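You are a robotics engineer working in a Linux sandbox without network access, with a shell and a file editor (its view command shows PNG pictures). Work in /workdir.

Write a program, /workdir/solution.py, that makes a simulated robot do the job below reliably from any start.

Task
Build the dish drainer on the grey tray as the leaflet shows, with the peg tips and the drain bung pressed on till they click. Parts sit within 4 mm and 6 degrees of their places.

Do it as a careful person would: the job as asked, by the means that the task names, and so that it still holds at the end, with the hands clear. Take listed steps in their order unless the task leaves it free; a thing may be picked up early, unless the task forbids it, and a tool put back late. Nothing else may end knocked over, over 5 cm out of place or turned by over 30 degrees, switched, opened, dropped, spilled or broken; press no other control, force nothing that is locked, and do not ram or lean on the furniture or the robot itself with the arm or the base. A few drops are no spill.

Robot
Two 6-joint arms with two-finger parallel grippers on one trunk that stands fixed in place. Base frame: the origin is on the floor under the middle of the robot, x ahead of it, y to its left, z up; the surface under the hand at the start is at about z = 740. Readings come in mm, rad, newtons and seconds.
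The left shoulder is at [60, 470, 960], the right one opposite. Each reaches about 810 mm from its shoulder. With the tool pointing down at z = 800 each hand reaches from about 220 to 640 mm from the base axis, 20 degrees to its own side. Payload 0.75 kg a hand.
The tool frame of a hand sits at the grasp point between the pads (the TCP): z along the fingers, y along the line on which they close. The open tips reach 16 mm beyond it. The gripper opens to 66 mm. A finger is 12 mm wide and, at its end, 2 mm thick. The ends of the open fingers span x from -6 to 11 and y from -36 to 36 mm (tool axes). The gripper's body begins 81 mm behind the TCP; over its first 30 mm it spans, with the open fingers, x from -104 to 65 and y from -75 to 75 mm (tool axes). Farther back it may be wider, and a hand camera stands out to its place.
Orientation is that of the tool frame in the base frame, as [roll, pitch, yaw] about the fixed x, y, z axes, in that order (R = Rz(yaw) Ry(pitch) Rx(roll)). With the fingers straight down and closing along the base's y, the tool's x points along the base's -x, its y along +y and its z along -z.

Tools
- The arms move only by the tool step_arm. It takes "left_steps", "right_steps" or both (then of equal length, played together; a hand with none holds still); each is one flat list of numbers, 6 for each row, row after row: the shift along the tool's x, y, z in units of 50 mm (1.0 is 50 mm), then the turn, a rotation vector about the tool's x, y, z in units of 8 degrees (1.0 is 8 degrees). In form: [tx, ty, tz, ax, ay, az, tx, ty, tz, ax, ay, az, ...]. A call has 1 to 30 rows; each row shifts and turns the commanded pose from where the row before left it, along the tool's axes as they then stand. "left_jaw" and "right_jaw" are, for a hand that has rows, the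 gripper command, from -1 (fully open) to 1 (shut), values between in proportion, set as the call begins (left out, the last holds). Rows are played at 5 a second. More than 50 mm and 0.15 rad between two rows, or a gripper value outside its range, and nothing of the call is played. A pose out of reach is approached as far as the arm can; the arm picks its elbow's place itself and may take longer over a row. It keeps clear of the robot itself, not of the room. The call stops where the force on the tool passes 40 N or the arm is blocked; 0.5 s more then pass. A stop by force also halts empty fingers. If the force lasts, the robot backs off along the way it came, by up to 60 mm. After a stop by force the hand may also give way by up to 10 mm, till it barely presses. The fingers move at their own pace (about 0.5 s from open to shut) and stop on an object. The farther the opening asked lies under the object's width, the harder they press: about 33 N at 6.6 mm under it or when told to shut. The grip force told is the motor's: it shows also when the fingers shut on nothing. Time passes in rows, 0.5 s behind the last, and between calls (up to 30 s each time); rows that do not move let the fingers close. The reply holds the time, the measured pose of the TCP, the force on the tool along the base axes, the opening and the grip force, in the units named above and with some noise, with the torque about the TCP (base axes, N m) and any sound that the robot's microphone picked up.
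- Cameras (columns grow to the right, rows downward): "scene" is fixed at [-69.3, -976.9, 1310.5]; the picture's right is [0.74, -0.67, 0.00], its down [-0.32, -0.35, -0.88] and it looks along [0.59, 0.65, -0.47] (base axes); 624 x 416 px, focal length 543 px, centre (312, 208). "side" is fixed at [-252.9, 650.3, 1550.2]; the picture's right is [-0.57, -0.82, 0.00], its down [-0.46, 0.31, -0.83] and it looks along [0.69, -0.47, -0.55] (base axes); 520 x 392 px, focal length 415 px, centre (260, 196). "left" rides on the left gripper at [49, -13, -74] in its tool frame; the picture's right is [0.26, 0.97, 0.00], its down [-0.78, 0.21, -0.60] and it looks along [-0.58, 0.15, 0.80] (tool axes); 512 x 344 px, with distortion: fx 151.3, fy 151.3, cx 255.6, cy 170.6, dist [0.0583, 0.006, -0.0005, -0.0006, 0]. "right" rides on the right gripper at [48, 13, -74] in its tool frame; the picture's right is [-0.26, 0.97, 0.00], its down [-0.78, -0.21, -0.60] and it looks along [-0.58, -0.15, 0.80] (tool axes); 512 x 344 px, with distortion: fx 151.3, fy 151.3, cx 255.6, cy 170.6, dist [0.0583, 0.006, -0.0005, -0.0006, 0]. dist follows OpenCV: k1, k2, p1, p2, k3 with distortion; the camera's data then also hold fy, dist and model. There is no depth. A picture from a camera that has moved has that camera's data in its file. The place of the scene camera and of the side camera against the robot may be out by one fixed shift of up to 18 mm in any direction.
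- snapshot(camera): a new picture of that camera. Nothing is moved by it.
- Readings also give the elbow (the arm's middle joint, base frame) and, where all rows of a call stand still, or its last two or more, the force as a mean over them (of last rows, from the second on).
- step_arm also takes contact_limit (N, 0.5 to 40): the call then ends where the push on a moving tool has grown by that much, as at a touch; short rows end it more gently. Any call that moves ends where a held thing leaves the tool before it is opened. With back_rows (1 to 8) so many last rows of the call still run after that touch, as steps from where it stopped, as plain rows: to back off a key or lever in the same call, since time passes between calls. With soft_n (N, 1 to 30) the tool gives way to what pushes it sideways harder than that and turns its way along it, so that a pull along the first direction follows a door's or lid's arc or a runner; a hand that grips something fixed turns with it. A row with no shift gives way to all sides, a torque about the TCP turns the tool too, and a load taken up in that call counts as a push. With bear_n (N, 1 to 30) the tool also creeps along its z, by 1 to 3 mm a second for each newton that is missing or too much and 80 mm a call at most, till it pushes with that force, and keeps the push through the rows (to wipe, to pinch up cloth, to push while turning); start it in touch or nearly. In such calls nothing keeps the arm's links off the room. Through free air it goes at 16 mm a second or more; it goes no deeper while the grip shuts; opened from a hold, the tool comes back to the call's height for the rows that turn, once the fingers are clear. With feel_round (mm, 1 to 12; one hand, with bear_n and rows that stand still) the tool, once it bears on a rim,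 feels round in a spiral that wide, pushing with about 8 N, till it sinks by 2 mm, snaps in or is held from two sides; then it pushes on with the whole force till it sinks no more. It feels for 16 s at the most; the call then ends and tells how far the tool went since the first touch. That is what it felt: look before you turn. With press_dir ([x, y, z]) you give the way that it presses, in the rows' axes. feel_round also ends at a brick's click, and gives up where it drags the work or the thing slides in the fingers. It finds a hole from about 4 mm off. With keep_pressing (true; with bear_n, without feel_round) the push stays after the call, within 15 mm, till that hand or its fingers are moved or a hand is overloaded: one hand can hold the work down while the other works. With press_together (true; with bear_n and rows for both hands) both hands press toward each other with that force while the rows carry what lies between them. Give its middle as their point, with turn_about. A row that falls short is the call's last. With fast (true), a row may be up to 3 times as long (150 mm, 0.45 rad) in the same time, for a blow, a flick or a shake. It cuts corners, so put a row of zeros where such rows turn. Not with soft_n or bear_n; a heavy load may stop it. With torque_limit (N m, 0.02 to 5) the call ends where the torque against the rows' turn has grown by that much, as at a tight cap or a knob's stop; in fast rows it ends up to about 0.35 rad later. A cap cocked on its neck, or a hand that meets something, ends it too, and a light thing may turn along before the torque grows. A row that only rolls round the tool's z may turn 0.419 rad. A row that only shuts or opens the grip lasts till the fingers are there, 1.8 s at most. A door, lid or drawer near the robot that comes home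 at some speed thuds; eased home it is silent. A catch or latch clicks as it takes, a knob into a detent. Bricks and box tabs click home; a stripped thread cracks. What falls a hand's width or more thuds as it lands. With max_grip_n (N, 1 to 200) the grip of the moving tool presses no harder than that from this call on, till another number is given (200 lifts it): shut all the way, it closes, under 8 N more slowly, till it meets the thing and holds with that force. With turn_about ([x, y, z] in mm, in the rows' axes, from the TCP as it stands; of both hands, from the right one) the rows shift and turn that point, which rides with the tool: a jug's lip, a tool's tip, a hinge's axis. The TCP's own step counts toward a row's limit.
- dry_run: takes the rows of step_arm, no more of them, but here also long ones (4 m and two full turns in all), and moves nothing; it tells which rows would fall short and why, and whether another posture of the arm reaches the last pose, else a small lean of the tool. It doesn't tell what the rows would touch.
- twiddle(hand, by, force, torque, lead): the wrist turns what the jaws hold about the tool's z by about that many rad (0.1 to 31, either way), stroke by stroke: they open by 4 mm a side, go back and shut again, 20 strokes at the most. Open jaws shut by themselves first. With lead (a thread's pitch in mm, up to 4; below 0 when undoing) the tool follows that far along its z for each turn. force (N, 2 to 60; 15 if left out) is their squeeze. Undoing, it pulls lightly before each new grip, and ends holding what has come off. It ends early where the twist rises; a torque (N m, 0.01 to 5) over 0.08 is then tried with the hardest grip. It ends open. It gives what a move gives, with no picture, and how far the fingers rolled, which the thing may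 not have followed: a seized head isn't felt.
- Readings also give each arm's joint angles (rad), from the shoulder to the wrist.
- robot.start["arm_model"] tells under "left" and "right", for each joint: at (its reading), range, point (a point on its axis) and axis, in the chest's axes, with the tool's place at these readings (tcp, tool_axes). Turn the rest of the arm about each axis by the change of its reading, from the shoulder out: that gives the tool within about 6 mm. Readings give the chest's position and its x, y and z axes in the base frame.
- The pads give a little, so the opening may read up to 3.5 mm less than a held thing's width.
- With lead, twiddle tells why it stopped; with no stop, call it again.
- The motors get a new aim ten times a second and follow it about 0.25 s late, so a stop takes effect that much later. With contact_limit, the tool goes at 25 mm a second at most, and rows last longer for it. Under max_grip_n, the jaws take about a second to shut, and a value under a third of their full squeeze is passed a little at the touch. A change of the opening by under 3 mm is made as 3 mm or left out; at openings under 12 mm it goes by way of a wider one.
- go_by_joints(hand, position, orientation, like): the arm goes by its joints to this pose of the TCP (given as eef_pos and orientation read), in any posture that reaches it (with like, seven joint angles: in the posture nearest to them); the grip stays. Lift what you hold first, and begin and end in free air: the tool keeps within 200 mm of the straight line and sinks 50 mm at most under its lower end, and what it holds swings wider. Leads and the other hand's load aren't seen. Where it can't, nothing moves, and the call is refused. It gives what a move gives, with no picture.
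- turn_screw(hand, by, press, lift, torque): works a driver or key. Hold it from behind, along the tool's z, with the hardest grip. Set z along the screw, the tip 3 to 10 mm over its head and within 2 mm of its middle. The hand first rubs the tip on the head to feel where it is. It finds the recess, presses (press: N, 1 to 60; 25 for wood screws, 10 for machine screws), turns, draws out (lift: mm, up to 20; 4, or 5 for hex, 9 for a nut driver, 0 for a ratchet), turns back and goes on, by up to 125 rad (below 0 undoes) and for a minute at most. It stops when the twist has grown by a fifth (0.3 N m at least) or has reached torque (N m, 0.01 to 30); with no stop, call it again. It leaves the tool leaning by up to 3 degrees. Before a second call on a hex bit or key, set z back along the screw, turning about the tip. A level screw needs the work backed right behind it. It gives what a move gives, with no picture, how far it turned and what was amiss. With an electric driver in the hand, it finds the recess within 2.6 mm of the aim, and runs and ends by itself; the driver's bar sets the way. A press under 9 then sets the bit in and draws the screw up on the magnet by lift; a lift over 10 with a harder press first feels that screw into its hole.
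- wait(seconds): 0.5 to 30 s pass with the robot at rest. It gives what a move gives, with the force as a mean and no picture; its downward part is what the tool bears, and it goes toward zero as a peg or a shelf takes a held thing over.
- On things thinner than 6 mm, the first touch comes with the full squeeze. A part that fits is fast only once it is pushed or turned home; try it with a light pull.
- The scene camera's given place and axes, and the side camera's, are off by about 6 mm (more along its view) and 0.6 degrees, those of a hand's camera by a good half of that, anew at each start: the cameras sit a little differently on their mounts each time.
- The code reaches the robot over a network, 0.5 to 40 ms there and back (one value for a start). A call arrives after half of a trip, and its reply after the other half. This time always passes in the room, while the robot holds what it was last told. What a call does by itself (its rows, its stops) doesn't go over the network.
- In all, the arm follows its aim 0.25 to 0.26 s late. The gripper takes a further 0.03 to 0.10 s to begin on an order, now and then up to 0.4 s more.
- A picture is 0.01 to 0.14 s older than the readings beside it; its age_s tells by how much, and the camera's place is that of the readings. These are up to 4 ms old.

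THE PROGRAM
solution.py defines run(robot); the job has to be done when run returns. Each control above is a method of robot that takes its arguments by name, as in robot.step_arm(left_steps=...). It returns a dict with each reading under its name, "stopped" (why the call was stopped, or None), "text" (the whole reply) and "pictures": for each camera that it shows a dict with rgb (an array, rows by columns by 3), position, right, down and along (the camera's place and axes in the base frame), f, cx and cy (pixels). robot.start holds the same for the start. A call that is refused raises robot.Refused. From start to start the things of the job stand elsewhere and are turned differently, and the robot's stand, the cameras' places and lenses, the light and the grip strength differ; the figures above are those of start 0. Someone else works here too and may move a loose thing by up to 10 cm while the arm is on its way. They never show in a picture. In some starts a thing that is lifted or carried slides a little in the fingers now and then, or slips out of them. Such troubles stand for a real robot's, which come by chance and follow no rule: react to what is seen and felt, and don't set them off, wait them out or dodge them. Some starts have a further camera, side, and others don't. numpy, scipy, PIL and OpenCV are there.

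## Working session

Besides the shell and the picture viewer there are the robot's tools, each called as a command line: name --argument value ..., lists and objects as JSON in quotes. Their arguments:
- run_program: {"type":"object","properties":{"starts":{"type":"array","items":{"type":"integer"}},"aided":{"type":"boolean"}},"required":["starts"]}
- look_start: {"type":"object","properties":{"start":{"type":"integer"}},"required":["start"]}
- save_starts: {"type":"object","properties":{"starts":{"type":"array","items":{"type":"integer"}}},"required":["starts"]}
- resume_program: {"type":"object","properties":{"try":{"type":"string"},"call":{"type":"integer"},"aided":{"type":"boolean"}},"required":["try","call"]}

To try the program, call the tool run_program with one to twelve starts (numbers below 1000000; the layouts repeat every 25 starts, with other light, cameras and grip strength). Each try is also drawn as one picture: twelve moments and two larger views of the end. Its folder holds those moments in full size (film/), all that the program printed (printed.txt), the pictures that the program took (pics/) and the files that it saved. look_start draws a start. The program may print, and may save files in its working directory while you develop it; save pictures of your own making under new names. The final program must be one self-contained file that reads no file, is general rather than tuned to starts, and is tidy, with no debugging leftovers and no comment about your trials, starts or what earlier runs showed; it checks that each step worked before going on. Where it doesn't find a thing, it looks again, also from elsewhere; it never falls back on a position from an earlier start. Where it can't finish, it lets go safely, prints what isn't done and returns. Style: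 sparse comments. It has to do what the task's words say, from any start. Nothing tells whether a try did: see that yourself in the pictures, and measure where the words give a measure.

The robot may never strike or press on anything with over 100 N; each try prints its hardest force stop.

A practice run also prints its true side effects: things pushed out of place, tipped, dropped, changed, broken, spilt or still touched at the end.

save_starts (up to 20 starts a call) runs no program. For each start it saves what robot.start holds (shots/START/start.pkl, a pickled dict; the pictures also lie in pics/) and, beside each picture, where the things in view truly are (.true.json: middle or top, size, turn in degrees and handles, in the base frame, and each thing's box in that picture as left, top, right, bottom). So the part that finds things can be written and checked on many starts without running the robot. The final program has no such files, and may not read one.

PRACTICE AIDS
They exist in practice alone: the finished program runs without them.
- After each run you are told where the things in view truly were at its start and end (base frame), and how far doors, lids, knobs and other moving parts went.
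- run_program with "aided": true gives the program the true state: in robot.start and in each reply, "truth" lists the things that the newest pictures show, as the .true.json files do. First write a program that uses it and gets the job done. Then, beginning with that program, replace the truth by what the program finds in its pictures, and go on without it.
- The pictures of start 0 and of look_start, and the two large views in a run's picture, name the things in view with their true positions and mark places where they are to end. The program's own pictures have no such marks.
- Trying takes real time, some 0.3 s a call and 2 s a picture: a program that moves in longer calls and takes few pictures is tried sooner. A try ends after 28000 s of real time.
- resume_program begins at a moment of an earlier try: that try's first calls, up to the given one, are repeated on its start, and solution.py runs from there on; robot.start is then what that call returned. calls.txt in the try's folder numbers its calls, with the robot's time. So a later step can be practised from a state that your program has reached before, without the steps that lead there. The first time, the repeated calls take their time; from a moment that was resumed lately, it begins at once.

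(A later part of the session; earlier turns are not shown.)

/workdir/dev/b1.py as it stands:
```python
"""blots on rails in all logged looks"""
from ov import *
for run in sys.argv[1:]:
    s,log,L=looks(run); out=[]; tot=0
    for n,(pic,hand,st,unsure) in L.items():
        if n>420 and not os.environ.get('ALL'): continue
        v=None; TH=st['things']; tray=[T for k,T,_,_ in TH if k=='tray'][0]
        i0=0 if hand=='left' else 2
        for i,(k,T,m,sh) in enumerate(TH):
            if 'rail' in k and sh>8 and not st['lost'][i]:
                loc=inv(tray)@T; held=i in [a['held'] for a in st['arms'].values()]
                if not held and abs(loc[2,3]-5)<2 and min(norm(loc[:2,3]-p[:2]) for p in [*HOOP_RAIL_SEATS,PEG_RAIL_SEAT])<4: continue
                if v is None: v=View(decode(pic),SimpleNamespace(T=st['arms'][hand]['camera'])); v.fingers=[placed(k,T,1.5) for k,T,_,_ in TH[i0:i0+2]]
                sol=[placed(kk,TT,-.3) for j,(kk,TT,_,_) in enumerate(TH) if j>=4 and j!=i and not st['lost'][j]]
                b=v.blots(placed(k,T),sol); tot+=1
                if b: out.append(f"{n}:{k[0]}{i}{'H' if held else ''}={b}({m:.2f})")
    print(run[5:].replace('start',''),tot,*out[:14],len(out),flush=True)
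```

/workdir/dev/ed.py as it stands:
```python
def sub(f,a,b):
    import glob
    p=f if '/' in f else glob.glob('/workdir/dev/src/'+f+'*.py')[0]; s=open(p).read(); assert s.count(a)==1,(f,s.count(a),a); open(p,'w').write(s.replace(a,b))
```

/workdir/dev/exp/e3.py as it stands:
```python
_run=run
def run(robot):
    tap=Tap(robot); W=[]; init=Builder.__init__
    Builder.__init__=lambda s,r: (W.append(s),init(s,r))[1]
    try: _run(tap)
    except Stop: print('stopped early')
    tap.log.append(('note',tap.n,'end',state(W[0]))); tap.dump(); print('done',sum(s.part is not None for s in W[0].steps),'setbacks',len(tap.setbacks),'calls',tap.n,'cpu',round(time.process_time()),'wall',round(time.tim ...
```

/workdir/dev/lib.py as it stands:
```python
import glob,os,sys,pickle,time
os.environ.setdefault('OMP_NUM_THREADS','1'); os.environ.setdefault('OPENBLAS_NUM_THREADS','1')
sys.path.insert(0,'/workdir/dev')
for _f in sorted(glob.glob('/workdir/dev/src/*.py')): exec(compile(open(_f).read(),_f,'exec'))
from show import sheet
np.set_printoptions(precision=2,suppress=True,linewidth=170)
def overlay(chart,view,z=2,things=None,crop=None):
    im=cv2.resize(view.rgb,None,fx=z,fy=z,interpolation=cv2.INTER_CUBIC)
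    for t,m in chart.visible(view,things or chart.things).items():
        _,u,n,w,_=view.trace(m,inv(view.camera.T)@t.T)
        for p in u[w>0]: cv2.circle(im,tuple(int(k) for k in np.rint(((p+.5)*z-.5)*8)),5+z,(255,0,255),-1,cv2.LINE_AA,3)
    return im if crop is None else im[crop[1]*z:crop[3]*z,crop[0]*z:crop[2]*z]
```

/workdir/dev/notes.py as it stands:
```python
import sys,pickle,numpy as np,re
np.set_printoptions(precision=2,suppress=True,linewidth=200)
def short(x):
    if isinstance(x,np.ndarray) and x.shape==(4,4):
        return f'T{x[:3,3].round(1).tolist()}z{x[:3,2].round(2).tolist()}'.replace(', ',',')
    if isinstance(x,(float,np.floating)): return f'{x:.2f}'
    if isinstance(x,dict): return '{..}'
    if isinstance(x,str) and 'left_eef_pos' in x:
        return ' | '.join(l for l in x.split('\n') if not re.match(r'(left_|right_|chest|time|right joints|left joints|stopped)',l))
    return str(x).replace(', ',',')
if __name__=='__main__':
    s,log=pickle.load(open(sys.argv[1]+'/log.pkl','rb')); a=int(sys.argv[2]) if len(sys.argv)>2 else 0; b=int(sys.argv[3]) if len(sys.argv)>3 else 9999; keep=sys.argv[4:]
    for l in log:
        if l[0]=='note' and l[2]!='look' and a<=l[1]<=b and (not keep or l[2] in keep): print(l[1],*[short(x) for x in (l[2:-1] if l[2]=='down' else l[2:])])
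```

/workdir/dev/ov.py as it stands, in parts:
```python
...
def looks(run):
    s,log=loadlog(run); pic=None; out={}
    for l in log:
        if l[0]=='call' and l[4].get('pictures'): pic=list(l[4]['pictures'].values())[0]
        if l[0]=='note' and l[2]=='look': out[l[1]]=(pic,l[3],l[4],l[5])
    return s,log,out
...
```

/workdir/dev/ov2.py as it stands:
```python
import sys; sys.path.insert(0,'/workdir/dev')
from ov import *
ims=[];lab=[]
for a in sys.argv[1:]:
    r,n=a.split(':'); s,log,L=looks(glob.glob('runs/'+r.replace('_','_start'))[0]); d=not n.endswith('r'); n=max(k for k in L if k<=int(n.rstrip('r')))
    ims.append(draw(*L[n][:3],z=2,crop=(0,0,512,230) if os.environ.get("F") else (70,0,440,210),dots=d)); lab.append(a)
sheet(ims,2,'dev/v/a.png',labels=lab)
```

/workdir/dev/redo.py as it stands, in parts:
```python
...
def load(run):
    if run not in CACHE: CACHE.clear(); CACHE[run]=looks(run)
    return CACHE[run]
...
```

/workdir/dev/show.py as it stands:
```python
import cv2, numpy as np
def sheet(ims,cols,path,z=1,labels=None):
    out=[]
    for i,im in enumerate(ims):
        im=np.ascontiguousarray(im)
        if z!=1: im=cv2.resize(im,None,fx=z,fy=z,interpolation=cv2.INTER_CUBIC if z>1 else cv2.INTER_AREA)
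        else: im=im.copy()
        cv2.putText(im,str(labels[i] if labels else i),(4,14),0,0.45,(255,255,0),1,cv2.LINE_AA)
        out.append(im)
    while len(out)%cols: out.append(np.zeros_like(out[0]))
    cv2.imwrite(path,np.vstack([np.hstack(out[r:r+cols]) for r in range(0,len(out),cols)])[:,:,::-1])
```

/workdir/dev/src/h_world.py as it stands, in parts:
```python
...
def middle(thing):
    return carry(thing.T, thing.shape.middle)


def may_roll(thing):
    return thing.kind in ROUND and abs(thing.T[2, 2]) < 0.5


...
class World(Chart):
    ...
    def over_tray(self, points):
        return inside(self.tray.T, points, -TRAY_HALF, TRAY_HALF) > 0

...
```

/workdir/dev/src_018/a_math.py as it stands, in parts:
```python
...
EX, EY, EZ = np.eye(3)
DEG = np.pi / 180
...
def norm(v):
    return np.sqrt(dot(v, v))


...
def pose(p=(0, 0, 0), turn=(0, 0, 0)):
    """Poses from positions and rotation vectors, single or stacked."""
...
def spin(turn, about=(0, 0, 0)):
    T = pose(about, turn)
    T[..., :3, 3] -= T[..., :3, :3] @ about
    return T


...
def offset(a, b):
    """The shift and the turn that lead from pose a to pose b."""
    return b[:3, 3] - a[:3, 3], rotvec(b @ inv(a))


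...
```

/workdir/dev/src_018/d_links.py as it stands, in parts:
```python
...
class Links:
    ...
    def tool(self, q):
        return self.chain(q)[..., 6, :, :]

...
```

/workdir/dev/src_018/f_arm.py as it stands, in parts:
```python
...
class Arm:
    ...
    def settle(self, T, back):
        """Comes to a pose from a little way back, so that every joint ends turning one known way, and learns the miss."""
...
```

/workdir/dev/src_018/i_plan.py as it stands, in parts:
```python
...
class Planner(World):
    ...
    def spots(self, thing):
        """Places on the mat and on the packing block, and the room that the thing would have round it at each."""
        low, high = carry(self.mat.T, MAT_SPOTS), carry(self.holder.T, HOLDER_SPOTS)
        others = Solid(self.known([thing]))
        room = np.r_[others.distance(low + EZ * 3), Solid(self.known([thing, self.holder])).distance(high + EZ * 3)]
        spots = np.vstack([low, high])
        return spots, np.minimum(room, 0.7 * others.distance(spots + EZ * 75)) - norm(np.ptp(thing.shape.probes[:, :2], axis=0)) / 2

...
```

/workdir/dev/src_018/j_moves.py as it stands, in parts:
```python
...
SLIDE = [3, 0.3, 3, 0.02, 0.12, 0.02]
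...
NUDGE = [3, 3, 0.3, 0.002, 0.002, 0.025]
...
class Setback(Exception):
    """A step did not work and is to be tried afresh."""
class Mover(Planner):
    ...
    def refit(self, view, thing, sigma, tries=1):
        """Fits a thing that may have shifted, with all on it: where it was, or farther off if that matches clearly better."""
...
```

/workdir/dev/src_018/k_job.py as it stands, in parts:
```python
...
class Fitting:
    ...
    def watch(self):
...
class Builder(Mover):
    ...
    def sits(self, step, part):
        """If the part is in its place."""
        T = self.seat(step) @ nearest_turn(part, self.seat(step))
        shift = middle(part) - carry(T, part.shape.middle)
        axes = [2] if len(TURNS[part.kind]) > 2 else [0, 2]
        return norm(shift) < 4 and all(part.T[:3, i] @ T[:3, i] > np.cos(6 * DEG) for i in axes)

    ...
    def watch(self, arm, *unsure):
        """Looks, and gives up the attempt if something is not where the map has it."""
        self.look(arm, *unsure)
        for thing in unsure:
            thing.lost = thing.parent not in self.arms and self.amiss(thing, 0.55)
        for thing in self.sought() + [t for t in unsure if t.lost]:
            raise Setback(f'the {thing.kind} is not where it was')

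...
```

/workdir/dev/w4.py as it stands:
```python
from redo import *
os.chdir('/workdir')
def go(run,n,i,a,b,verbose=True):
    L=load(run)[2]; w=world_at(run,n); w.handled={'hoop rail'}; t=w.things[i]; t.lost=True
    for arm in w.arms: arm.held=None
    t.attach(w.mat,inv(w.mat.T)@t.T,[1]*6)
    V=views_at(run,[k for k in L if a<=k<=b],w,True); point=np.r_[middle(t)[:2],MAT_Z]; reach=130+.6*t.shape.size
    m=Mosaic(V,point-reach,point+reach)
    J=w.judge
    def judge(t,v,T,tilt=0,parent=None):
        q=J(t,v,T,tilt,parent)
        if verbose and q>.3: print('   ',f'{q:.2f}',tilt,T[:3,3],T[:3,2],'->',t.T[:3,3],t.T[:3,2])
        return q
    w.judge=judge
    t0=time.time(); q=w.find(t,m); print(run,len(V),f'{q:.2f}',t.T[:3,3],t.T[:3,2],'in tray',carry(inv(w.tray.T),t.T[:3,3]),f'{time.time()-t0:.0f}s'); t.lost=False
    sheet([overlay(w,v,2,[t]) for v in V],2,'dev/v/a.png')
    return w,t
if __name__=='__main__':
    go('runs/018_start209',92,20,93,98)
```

View /workdir/dev/v/a.png

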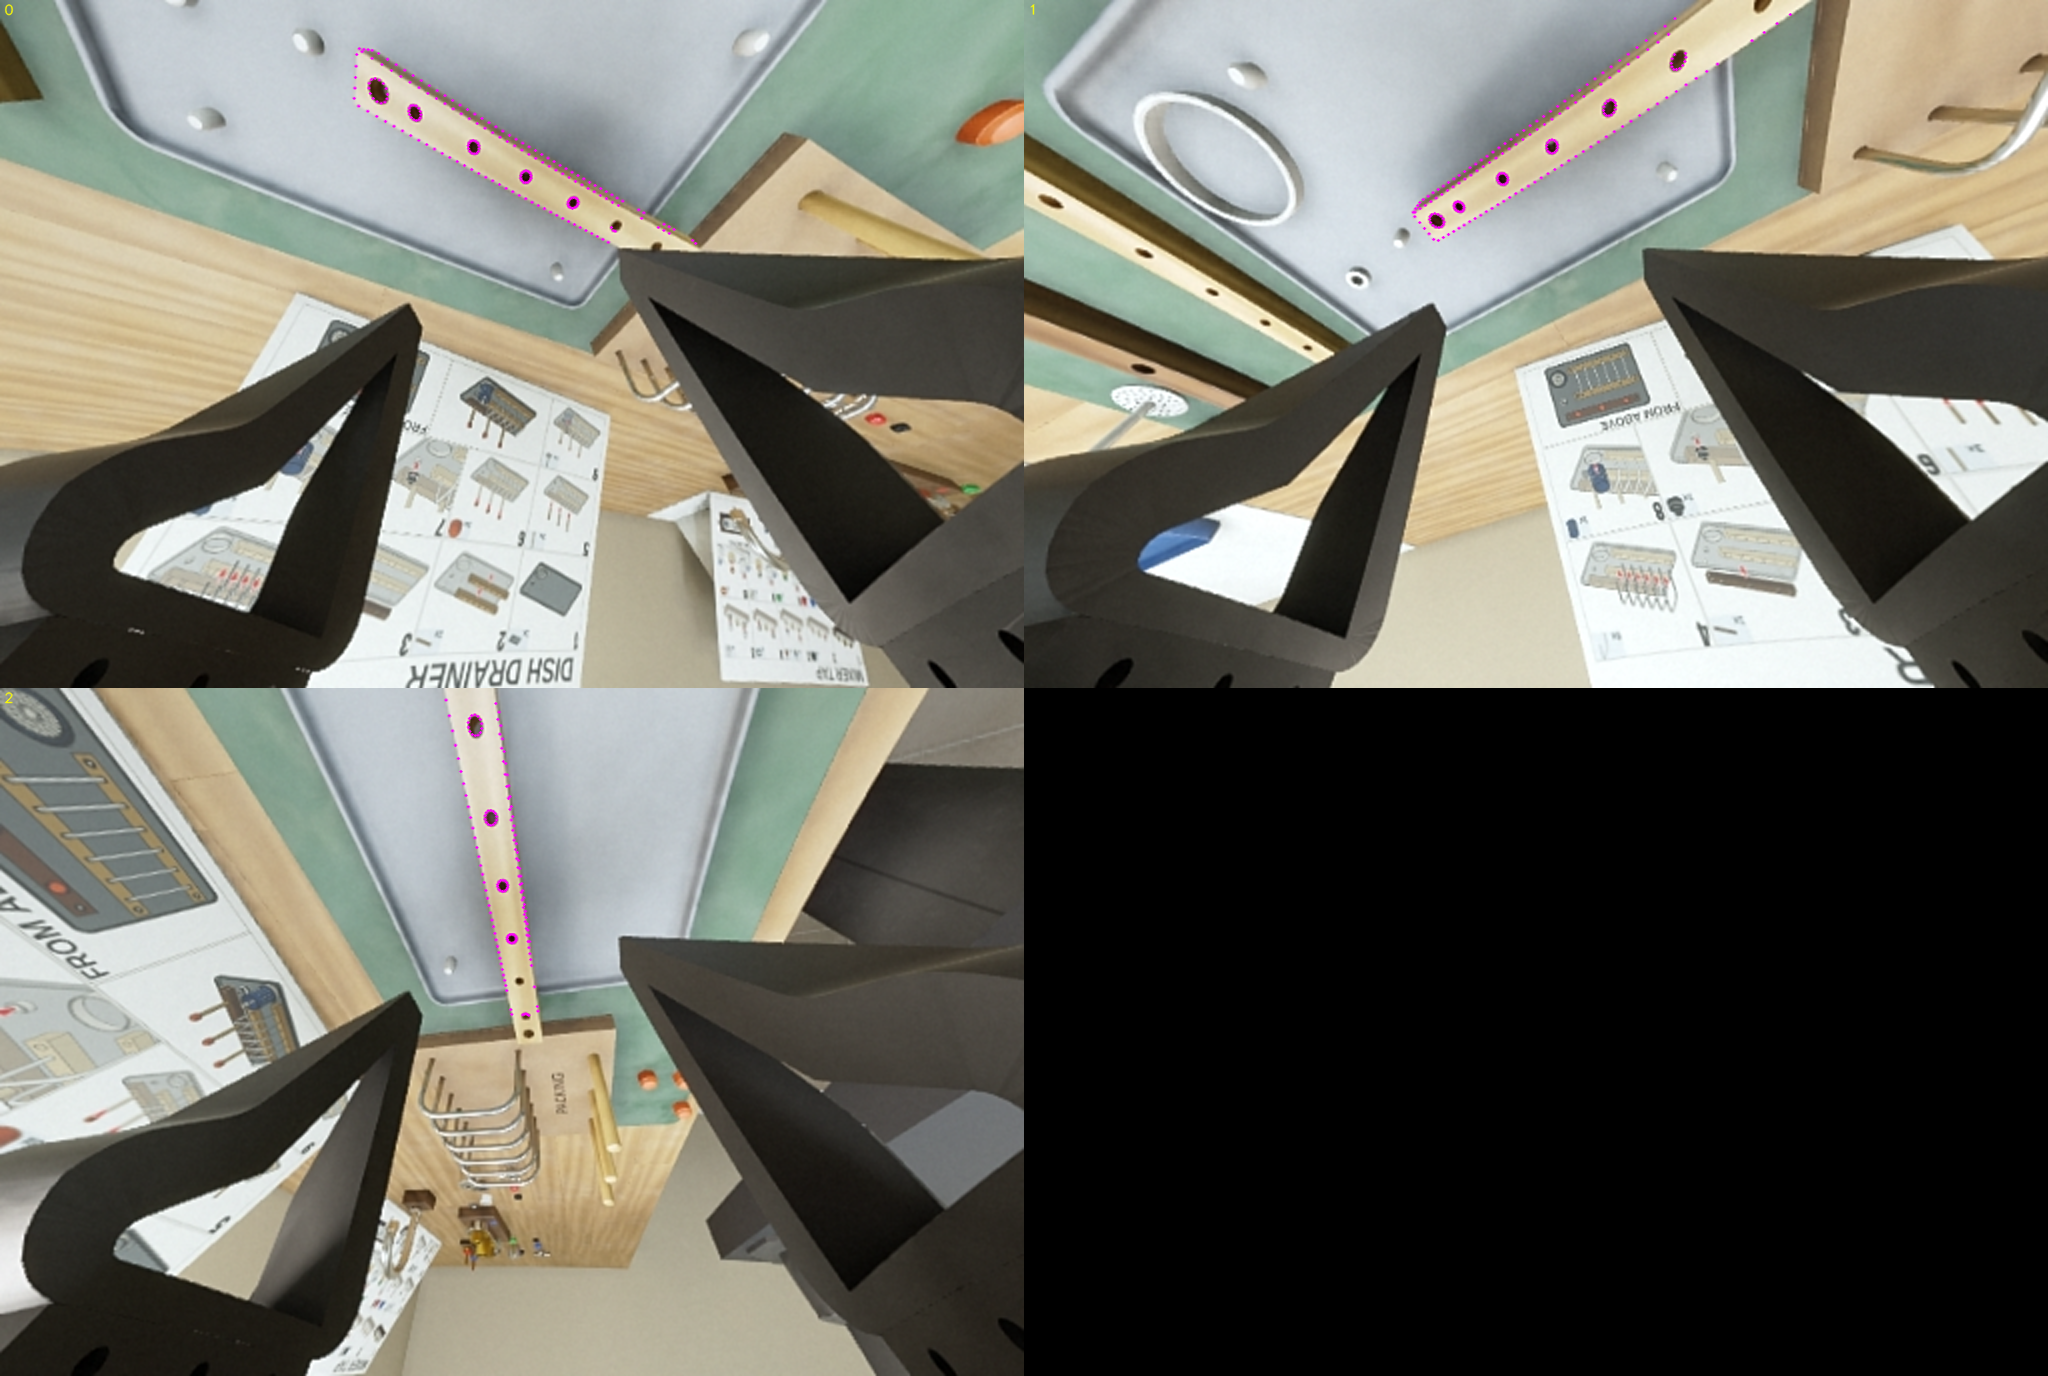

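```bash
cd /workdir; cat > dev/e42.py <<'EOF'
from ed import sub
sub('j_','''        for thing in odd + list(unsure):
            self.refit(view, thing, SLIDE if thing.parent in self.arms else NUDGE)
''','''        for thing in odd + list(unsure):
            local = thing.local
            self.refit(view, thing, SLIDE if thing.parent in self.arms else NUDGE)
            if thing.kind == 'hoop rail' and thing.parent is self.mat and norm(offset(local, thing.local)[0]) > 7:
                thing.match = 0  # it was moved, and its row of holes could match in the wrong place
''')
sub('k_','''        self.arm.settle(self.tool(self.travel + 5, aside, lean), EZ * 6)
        self.watch()
''','''        T = self.tool(self.travel + 5, aside, lean)
        self.arm.settle(T, EZ * 6)
        if self.arm.T[2, 3] > T[2, 3] + 4.5 and self.arm.force[2] > 16:
            self.arm.setbacks += 1
            raise Setback('something is in the way')
        self.watch()
''')
sub('k_','''        for spot in spots[np.argsort(norm(spots - middle(thing)) - 10 * room.clip(max=30))[:40]]:
            T = pose(spot - middle(thing)) @ arm.T
''','''        spots = spots[np.argsort(norm(spots - middle(thing)) - 10 * room.clip(max=30))[:40]]
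        for yaw, spot in itertools.product((0, 45, -45, 90, -90), spots):
            T = pose(spot - middle(thing)) @ spin(EZ * yaw * DEG, middle(thing)) @ arm.T
''')
sub('k_','''on a free spot of the mat, turned as it is."""''','''on a free spot of the mat, leaning as it does."""''')
sub('k_','''            not self.sits(step, t), self.failures[t] > 3, t.parent is self.holder, self.failures[t], not may_roll(t), t.T[1, 3]))
''','''            not self.sits(step, t), self.failures[t] > 3, not self.over_tray(middle(t)), t.parent is self.holder,
            self.failures[t], not may_roll(t), t.T[1, 3]))
''')
EOF
python dev/e42.py; cat dev/n.sh dev/j1.py | head -40; W=150 bash dev/n.sh runs/018_start208 170 330 plan side near down seated released setback | head -70
```

```text
#!/bin/bash
python /workdir/dev/notes.py "$@" | sed 's/np.float64//g; s/\([0-9]\.[0-9][0-9]\)[0-9]*/\1/g; s/  */ /g' | cut -c1-${W:-130}
import sys; sys.path.insert(0,'/workdir/dev')
from lib import *
run,a,b,hand=sys.argv[1],int(sys.argv[2]),int(sys.argv[3]),sys.argv[4]
s,log=pickle.load(open(run+'/log.pkl','rb'))
np.set_printoptions(precision=2,suppress=True,linewidth=200)
for l in log:
    if a<=l[1]<=b:
        if l[0]=='call' and l[2]!='snapshot':
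            r=l[4]; print(l[1],l[2],np.round(l[3].get('position',[0]),1),r[hand+'_eef_pos'],r[hand+'_ft_force'],r[hand+'_width'],r['stopped'], np.array(r[hand+'_joint angles']))
        if l[0]=='note' and l[2]=='look':
            st=l[4]; A=st['arms'][hand]; print(l[1],'look',A['T'][:3,3],A['T'][:3,2],A['T'][:3,1],[(st['things'][i][0],st['things'][i][1][:3,3],st['things'][i][1][:3,2]) for i in l[5]])
        if l[0]=='note' and l[2]=='plan': print(l[1],l[3],l[4]['cost'],l[4]['tool'][:3,3],l[4]['tool'][:3,2],l[4]['grip']['depth'],l[4]['grip']['opening'])
172 near [0. 0.] [-0.21 0. 19.34] 1.01
173 down 14.50 [-0.36 -0.7 14.83] [ 1.9 -0.8 2.4]
174 down 11.50 [-1.24 -1.03 10.23] [ 0.7 -0.9 1.9]
175 down 8.00 [-1.46 -0.82 6.63] [0.6 0.2 2.1]
176 down 3.00 [-1.28 -0.82 1.93] [ 0.1 -0.6 2.6]
177 down -0.50 [-1.18 -0.67 1.83] [-1. -3.2 10.4]
178 seated hoop rail [-0.6 -0.16 0.93] True 1.01
181 released hoop rail [-0.31 0.08 0.08] 1.03 130.41 False
181 plan peg rail {..}
202 near [0. 0.] [-0.05 -0.21 19.01] 0.98
203 down 14.50 [-0.31 1.22 17.4 ] [2.5 0.9 4.9]
210 near [0. 0.] [-0.26 -0.36 19.44] 0.99
211 down 14.50 [ 0.18 0.62 17.33] [-3. -3.1 4.7]
212 side [425.51 -99.14 848.89]
226 near [0.73 1.42] [ 0.96 1.6 19.4 ] 0.77
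227 down 14.50 [ 0.8 1.82 16.2 ] [-7. -4.3 4.9]
228 down 11.50 [ 0.8 1.82 16.2 ] [-3.5 -2.6 7.3]
234 near [-0.73 -1.42] [-1.13 -1.6 19.77] 0.76
235 down 14.50 [-0.7 -0.96 16.65] [1.5 0.7 4.9]
236 down 11.50 [-0.01 -0.26 16.45] [-2. -2.4 6.9]
242 near [-0.87 1.34] [-0.52 1.55 19.47] 0.75
243 down 14.50 [-1.68 1.73 16.84] [-3.3 -2.8 4.5]
255 near [ 0.87 -1.34] [ 1.4 -1.71 19.39] 0.79
256 down 14.50 [-0.9 -2.23 14.44] [-4.2 -3. 3.2]
257 down 11.50 [-0.34 -1.65 14.35] [-6.8 -4. 5.6]
263 near [1.6 0.08] [ 1.34 0.08 19.59] 0.95
264 down 14.50 [ 0.98 0.06 16.07] [-3.2 -3. 5. ]
265 down 11.50 [ 1.16 0.06 15.86] [-9. -5.6 8.7]
273 near [-1.6 -0.08] [-1.41 0.19 19.99] 0.81
274 down 14.50 [-2.04 0.02 16.77] [-4.3 -2.5 5.3]
274 setback the peg rail did not go in
278 plan peg rail {..}
289 near [0. 0.] [-0.02 -0.12 2.54] 0.67
290 down -0.50 [-0.13 0.28 0.74] [ 2.3 -2.1 9.8]
293 plan peg rail {..}
312 near [0. 0.] [-0.12 0.25 19.68] 0.83
313 down 14.50 [ 0.18 0.06 14.86] [ 1.1 -0.9 1.6]
314 down 11.50 [-0.14 -0.24 10.25] [2.5 1.3 1. ]
315 down 8.00 [-0.41 -0.58 6.69] [-0.8 -0.5 0.7]
316 down 3.00 [-0.15 -0.24 1.5 ] [1.1 0.7 1.6]
317 down -0.50 [-0.12 -0.22 0.52] [ 0.2 -1.4 4.2]
318 seated peg rail [ 0.05 1.39 -0.94] True 0.91
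321 released peg rail [ 0.01 0.09 -0.01] 1.02 130.39 False
321 plan hoop {..}
```

```bash
cd /workdir; cat > dev/b2.py <<'EOF'
from lib import *
for run in sys.argv[1:]:
    s,log=pickle.load(open(run+'/log.pkl','rb')); C=[l for l in log if l[0]=='call']; out=[]; mx=[]
    for a,b,c in zip(C,C[1:],C[2:]):
        if a[2]==b[2]=='go_by_joints' and c[2]=='snapshot':
            f=b[4][b[3]['hand']+'_ft_force'][2]; mx.append(f)
            if f>12: out.append((b[1],round(f)))
    print(run[5:],len(mx),out)
EOF
python dev/b2.py runs/018_start* runs/017_start*; for r in 201:780:860 206:800:900 210:600:800; do IFS=: read a b c <<<$r; echo == $a; W=130 bash dev/n.sh runs/018_start$a $b $c plan side near down push seated released setback find | head -48; done
```

```text
018_start200 34 []
018_start201 59 []
018_start202 40 [(831, 13)]
018_start203 39 []
018_start204 92 []
018_start205 34 []
018_start206 60 []
018_start207 36 []
018_start208 54 [(1056, 13)]
018_start209 15 [(116, 13), (128, 22), (158, 23), (171, 20), (184, 17), (197, 15), (353, 12), (365, 21)]
018_start210 36 []
018_start211 46 []
017_start176 75 [(1141, 17)]
017_start178 37 []
017_start182 36 []
017_start183 40 []
017_start185 37 [(895, 12)]
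017_start186 39 []
017_start188 46 []
017_start193 26 []
017_start194 42 []
017_start196 43 []
017_start198 35 []
017_start199 33 []
== 201
784 near [1.03 1.23] [ 1.17 1.21 14.16] 0.97
785 down 9.00 [ 2.21 1.12 13.08] [-1.8 -2.6 4.7]
792 near [ 0.55 -1.5 ] [ 0.58 -1.87 14.18] 0.96
793 down 9.00 [ 2.09 -1.76 13.05] [1.2 2.1 6.1]
800 near [-0.55 1.5 ] [-0.45 1.5 13.36] 0.96
801 down 9.00 [ 0.73 2.52 12.98] [1.5 1.3 6.5]
806 near [-1.58 0.27] [-1.88 0.42 13.51] 0.96
807 down 9.00 [ 1. 0.82 12.82] [4.2 4.7 9.9]
814 near [ 1.58 -0.27] [ 1.36 0.03 14.17] 0.96
815 down 9.00 [ 2.96 -0.26 13.38] [-2. -3.3 5.4]
815 setback the tip did not go in
819 plan tip {..}
829 near [0. 0.] [-0.78 -0.19 2.66] 1.02
830 down -0.50 [0.4 0.33 0.05] [-7.6 0.5 5.1]
833 plan tip {..}
847 side [569.49 71.09 963.51]
860 near [0. 0.] [-0.04 -0.28 14.41] 0.67
== 206
801 near [ 0.03 -1.6 ] [-0.19 -1.79 14.19] 0.26
802 down 9.00 [ 1.16 -2.33 11.57] [ 1.9 -3.9 6. ]
812 near [-1.4 0.78] [-1.62 0.42 14.4 ] 0.73
813 down 9.00 [-0.93 -0.16 11.2 ] [ 0.8 -2.6 3.6]
821 near [ 1.4 -0.78] [ 1.34 -0.84 13.9 ] 0.80
822 down 9.00 [ 2.23 -0.74 10.58] [ 0.1 -1.7 2.3]
823 down 6.00 [ 2.72 -1.21 10.3 ] [-0.6 0. 4.7]
833 near [1.37 0.82] [ 1.54 1.18 14.42] 0.82
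834 down 9.00 [ 1.96 0.85 11.2 ] [ 1. -1.3 4.7]
840 near [-1.37 -0.82] [-1.77 -0.99 14.52] 0.79
841 down 9.00 [-1.22 -0.86 11.3 ] [-4.1 6.6 4.7]
841 setback the tip did not go in
845 plan tip {..}
855 near [0. 0.] [-0.28 -0.83 1.78] 0.92
856 down -0.50 [ 0.09 -0.12 -0.23] [ 0.2 -1.7 4.2]
859 plan tip {..}
875 side [401.56 -54.95 941.42]
886 near [0. 0.] [-0.16 -0.37 13.71] 0.82
887 down 9.00 [0.01 0.52 9.31] [1.3 0. 3.3]
888 down 6.00 [0.35 1.18 8.13] [1. 0.8 5.7]
889 down 2.50 [1.72 2.21 6.94] [0.9 0.9 6.8]
890 down -0.50 [1.38 2.03 4.64] [-0.7 0.1 6.6]
891 push 6 [-0.27 0.25 3.11] [-2. -2. 9.5] 18.60 
892 push 10 [-0.21 0.94 2.29] [ 0.9 1.7 14.8] 18.60 
893 push 14 [-1.38 -0.17 -1.93] [-0.2 0.6 17.4] 18.60 heard: snap
897 released tip [ 0.09 0.03 -0.07] 0.82 60.82 True
897 plan tip {..}
== 210
608 near [0. 0.] [-0.42 -0.12 14.59] 0.57
609 down 9.00 [-1.18 0.05 8.47] [-4.2 -2.3 2.1]
610 down 6.00 [-0.38 1.09 8.58] [0.7 0.2 4.2]
611 push 6 [-1.27 1.22 4.89] [-0.3 -0.2 6.7] 18.40 
612 push 10 [-1.04 1.46 2.98] [ 3.4 2.4 13.2] 18.40 
613 push 14 [-0.93 0.61 -2.18] [ 7.5 4.4 19.8] 18.40 heard: snap
617 released tip [ 0.07 0.01 -0.05] 0.87 57.49 True
617 plan tip {..}
622 setback the tip is not where it was
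631 find tip 23 0.68 T[382.1,-114.5,772.8]z[0.02,0.01,1.0] 3
636 find tip 23 0.28 T[382.6,-127.1,766.2]z[-0.88,0.02,-0.48] 2
636 find tip 23 0.77 T[286.9,-8.0,737.3]z[0.02,-0.04,1.0] 5
640 find tip 23 0.89 T[287.2,-8.2,737.1]z[-0.01,-0.03,1.0] 2
640 plan tip {..}
653 side [ 530.12 -116.44 946.04]
665 near [0. 0.] [-0.24 0.02 14.7 ] 0.84
666 down 9.00 [ 0.43 0.22 10.25] [2.3 0.7 2.7]
667 down 6.00 [1.45 0.73 9.37] [2.5 0.3 5.1]
668 push 6 [-0.22 0.1 5.97] [2.2 0.8 7.4] 18.40 
669 push 10 [-1.04 0.08 4.05] [ 2. 0.3 12.1] 18.40 
670 push 14 [-1.1 0.61 -0.66] [ 4.2 1.7 15.9] 18.40 heard: snap
674 released tip [-0.02 0.03 0.01] 0.91 55.08 True
674 plan tip {..}
691 side None
699 near [0. 0.] [ 0.07 -0.4 13.89] 0.74
700 down 9.00 [0.21 0.09 9.28] [2.6 1.2 3.9]
701 down 6.00 [0.62 0.45 7.79] [4. 0.2 5.9]
702 down 2.50 [1.42 0.97 6.83] [3.1 0.9 8.4]
703 push 6 [-0.53 0.43 4.18] [-1.6 -0.6 8.4] 18.40 
704 push 10 [-0.15 0.77 2.88] [ 3.2 -0.3 12.7] 18.40 
705 push 14 [-0.99 0.22 -1.93] [ 6. 1.8 18.2] 18.40 heard: snap
709 released tip [-0.01 0.04 -0.01] 0.77 52.97 True
709 plan bung {..}
720 setback the grip missed the bung
730 find bung 24 0.89 T[311.7,-598.2,740.7]z[-0.4,0.01,0.92] 3
734 find bung 24 0.91 T[313.2,-598.4,741.1]z[-0.47,0.0,0.88] 2
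734 plan bung {..}
747 side None
748 setback the bung is held badly
752 plan bung {..}
761 near [0. 0.] [-0.38 -0.3 2.95] 1.08
762 down -0.50 [-1.83 1.84 -2.06] [-0.5 0.6 1.3]
765 plan bung {..}
774 setback the grip missed the bung
784 find bung 24 0.80 T[493.7,-544.5,745.9]z[0.09,-0.02,1.0] 3
788 find bung 24 0.90 T[494.6,-545.6,744.6]z[0.06,0.0,1.0] 2
788 plan bung {..}
```

```bash
cd /workdir; python - <<'EOF'
import sys; sys.path.insert(0,'dev')
from ov import *
for r,a,b in (('201',745,790),('206',770,826),('210',709,790)):
    s,log,L=looks('runs/018_start'+r); print(r,[(n,L[n][1][0]) for n in L if a<=n<=b])
EOF
W=130 bash dev/n.sh runs/018_start201 730 784 plan side near down setback;  W=130 bash dev/n.sh runs/018_start206 750 802 plan side near down setback
```

```text
201 [(746, 'r'), (749, 'r'), (751, 'r'), (756, 'r'), (762, 'r'), (767, 'r'), (770, 'r'), (780, 'r'), (788, 'r')]
206 [(770, 'r'), (775, 'l'), (776, 'r'), (782, 'l'), (783, 'r'), (789, 'l'), (790, 'r'), (796, 'l'), (797, 'r'), (805, 'l'), (806, 'r'), (816, 'l'), (817, 'r'), (826, 'l')]
210 [(709, 'r'), (711, 'r'), (713, 'r'), (715, 'r'), (726, 'r'), (728, 'r'), (730, 'r'), (732, 'r'), (734, 'r'), (736, 'r'), (738, 'r'), (744, 'r'), (746, 'r'), (748, 'r'), (754, 'r'), (756, 'r'), (759, 'r'), (765, 'r'), (767, 'r'), (769, 'r'), (780, 'r'), (782, 'r'), (784, 'r'), (786, 'r'), (788, 'r'), (790, 'r')]
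731 plan tip {..}
750 side None
758 near [0. 0.] [ 0.2 -0.13 13.82] 0.96
759 down 9.00 [ 0.94 0.9 12.74] [1.8 2. 6.9]
764 near [0. 0.] [ 0.08 -0.11 13.83] 0.97
765 down 9.00 [ 0.98 0.9 13.02] [0. 0.5 5.5]
766 side None
776 near [-1.03 -1.23] [-1.15 -0.84 13.44] 0.96
777 down 9.00 [-0.71 -0.9 13.16] [-0.3 0.1 6. ]
784 near [1.03 1.23] [ 1.17 1.21 14.16] 0.97
767 side [ 516.5 -147.01 966.35]
778 near [0. 0.] [ 0.15 0.35 14.42] 0.09
779 down 9.00 [ 0.27 -0.42 13.64] [-2. 1.7 4.9]
785 near [0. 0.] [-0.38 -0.04 14.65] 0.71
786 down 9.00 [ 0.63 -0.77 11.88] [-0.3 -1. 3.9]
792 near [-0.03 1.6 ] [ 0.34 1.68 14.21] 0.21
793 down 9.00 [ 2.12 0.93 12.65] [ 5.6 -7.8 8.7]
801 near [ 0.03 -1.6 ] [-0.19 -1.79 14.19] 0.26
802 down 9.00 [ 1.16 -2.33 11.57] [ 1.9 -3.9 6. ]
```

```bash
cd /workdir; python dev/ov2.py 018_201:756r 018_201:780 018_206:775 018_206:776 018_206:816 018_206:817 018_210:715 018_210:769
```

```text
(no output)
```

View /workdir/dev/v/a.png

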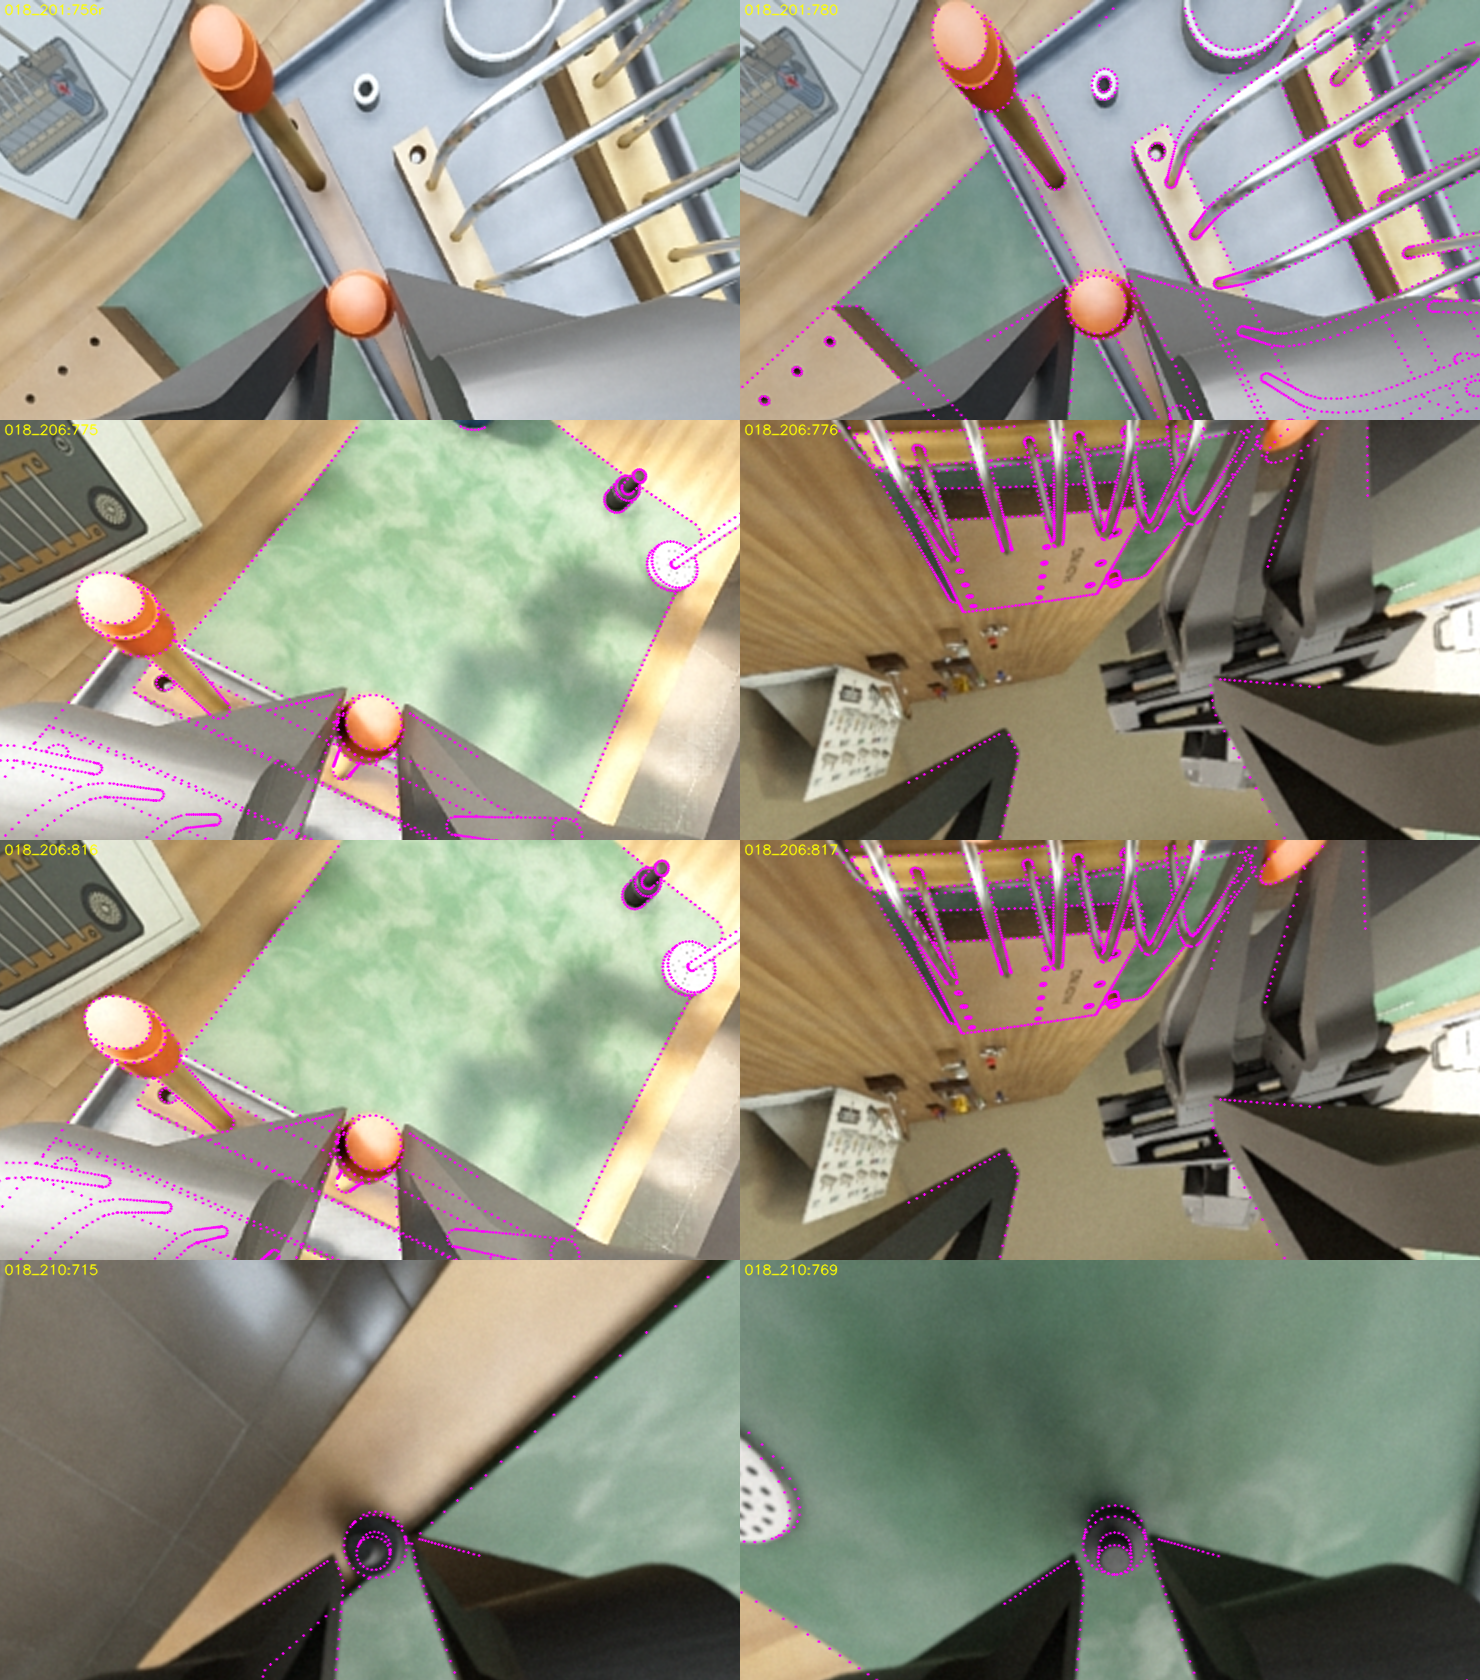

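```bash
cd /workdir; (timeout 400 python dev/fake.py 3 > /tmp/a.txt 2>&1 &  timeout 400 python dev/fake.py 10 > /tmp/b.txt 2>&1; wait); tail -n 4 /tmp/a.txt /tmp/b.txt; rm -rf dev/src_019; cp -r dev/src dev/src_019; python dev/build.py dev/exp/log.py dev/exp/e3.py; python -m pyflakes solution.py 2>&1 | head
```

```text
==> /tmp/a.txt <==
3 hr:R0 hr:R0 pr:R0 h:R5/0.24 h:R6/0.21 h:R7/0.21 h:L>11 h:R3/0.21 h:L>11 h:R3/0.21 h:L>10 h:R3/0.21 p:R0 p:R1 p:R3 t:R1 t:R3 t:R6 (none) b:R0 (none) c:R0 s:R0 pending 0 calls 472 rows 1912 74s

==> /tmp/b.txt <==
10 hr:R0 hr:R>12 hr:L>6 hr:R1 pr:R0 h:R5/0.23 h:R6/0.21 h:R7/0.21 h:L>11 h:R3/0.21 h:L>11 h:R3/0.21 h:L>10 h:R3/0.21 p:R0 p:R1 p:R3 t:R1 t:R3 t:R5 (none) b:R0 (none) c:R1 s:R0 pending 0 calls 501 rows 2184 80s
python3.13: No module named pyflakes
```

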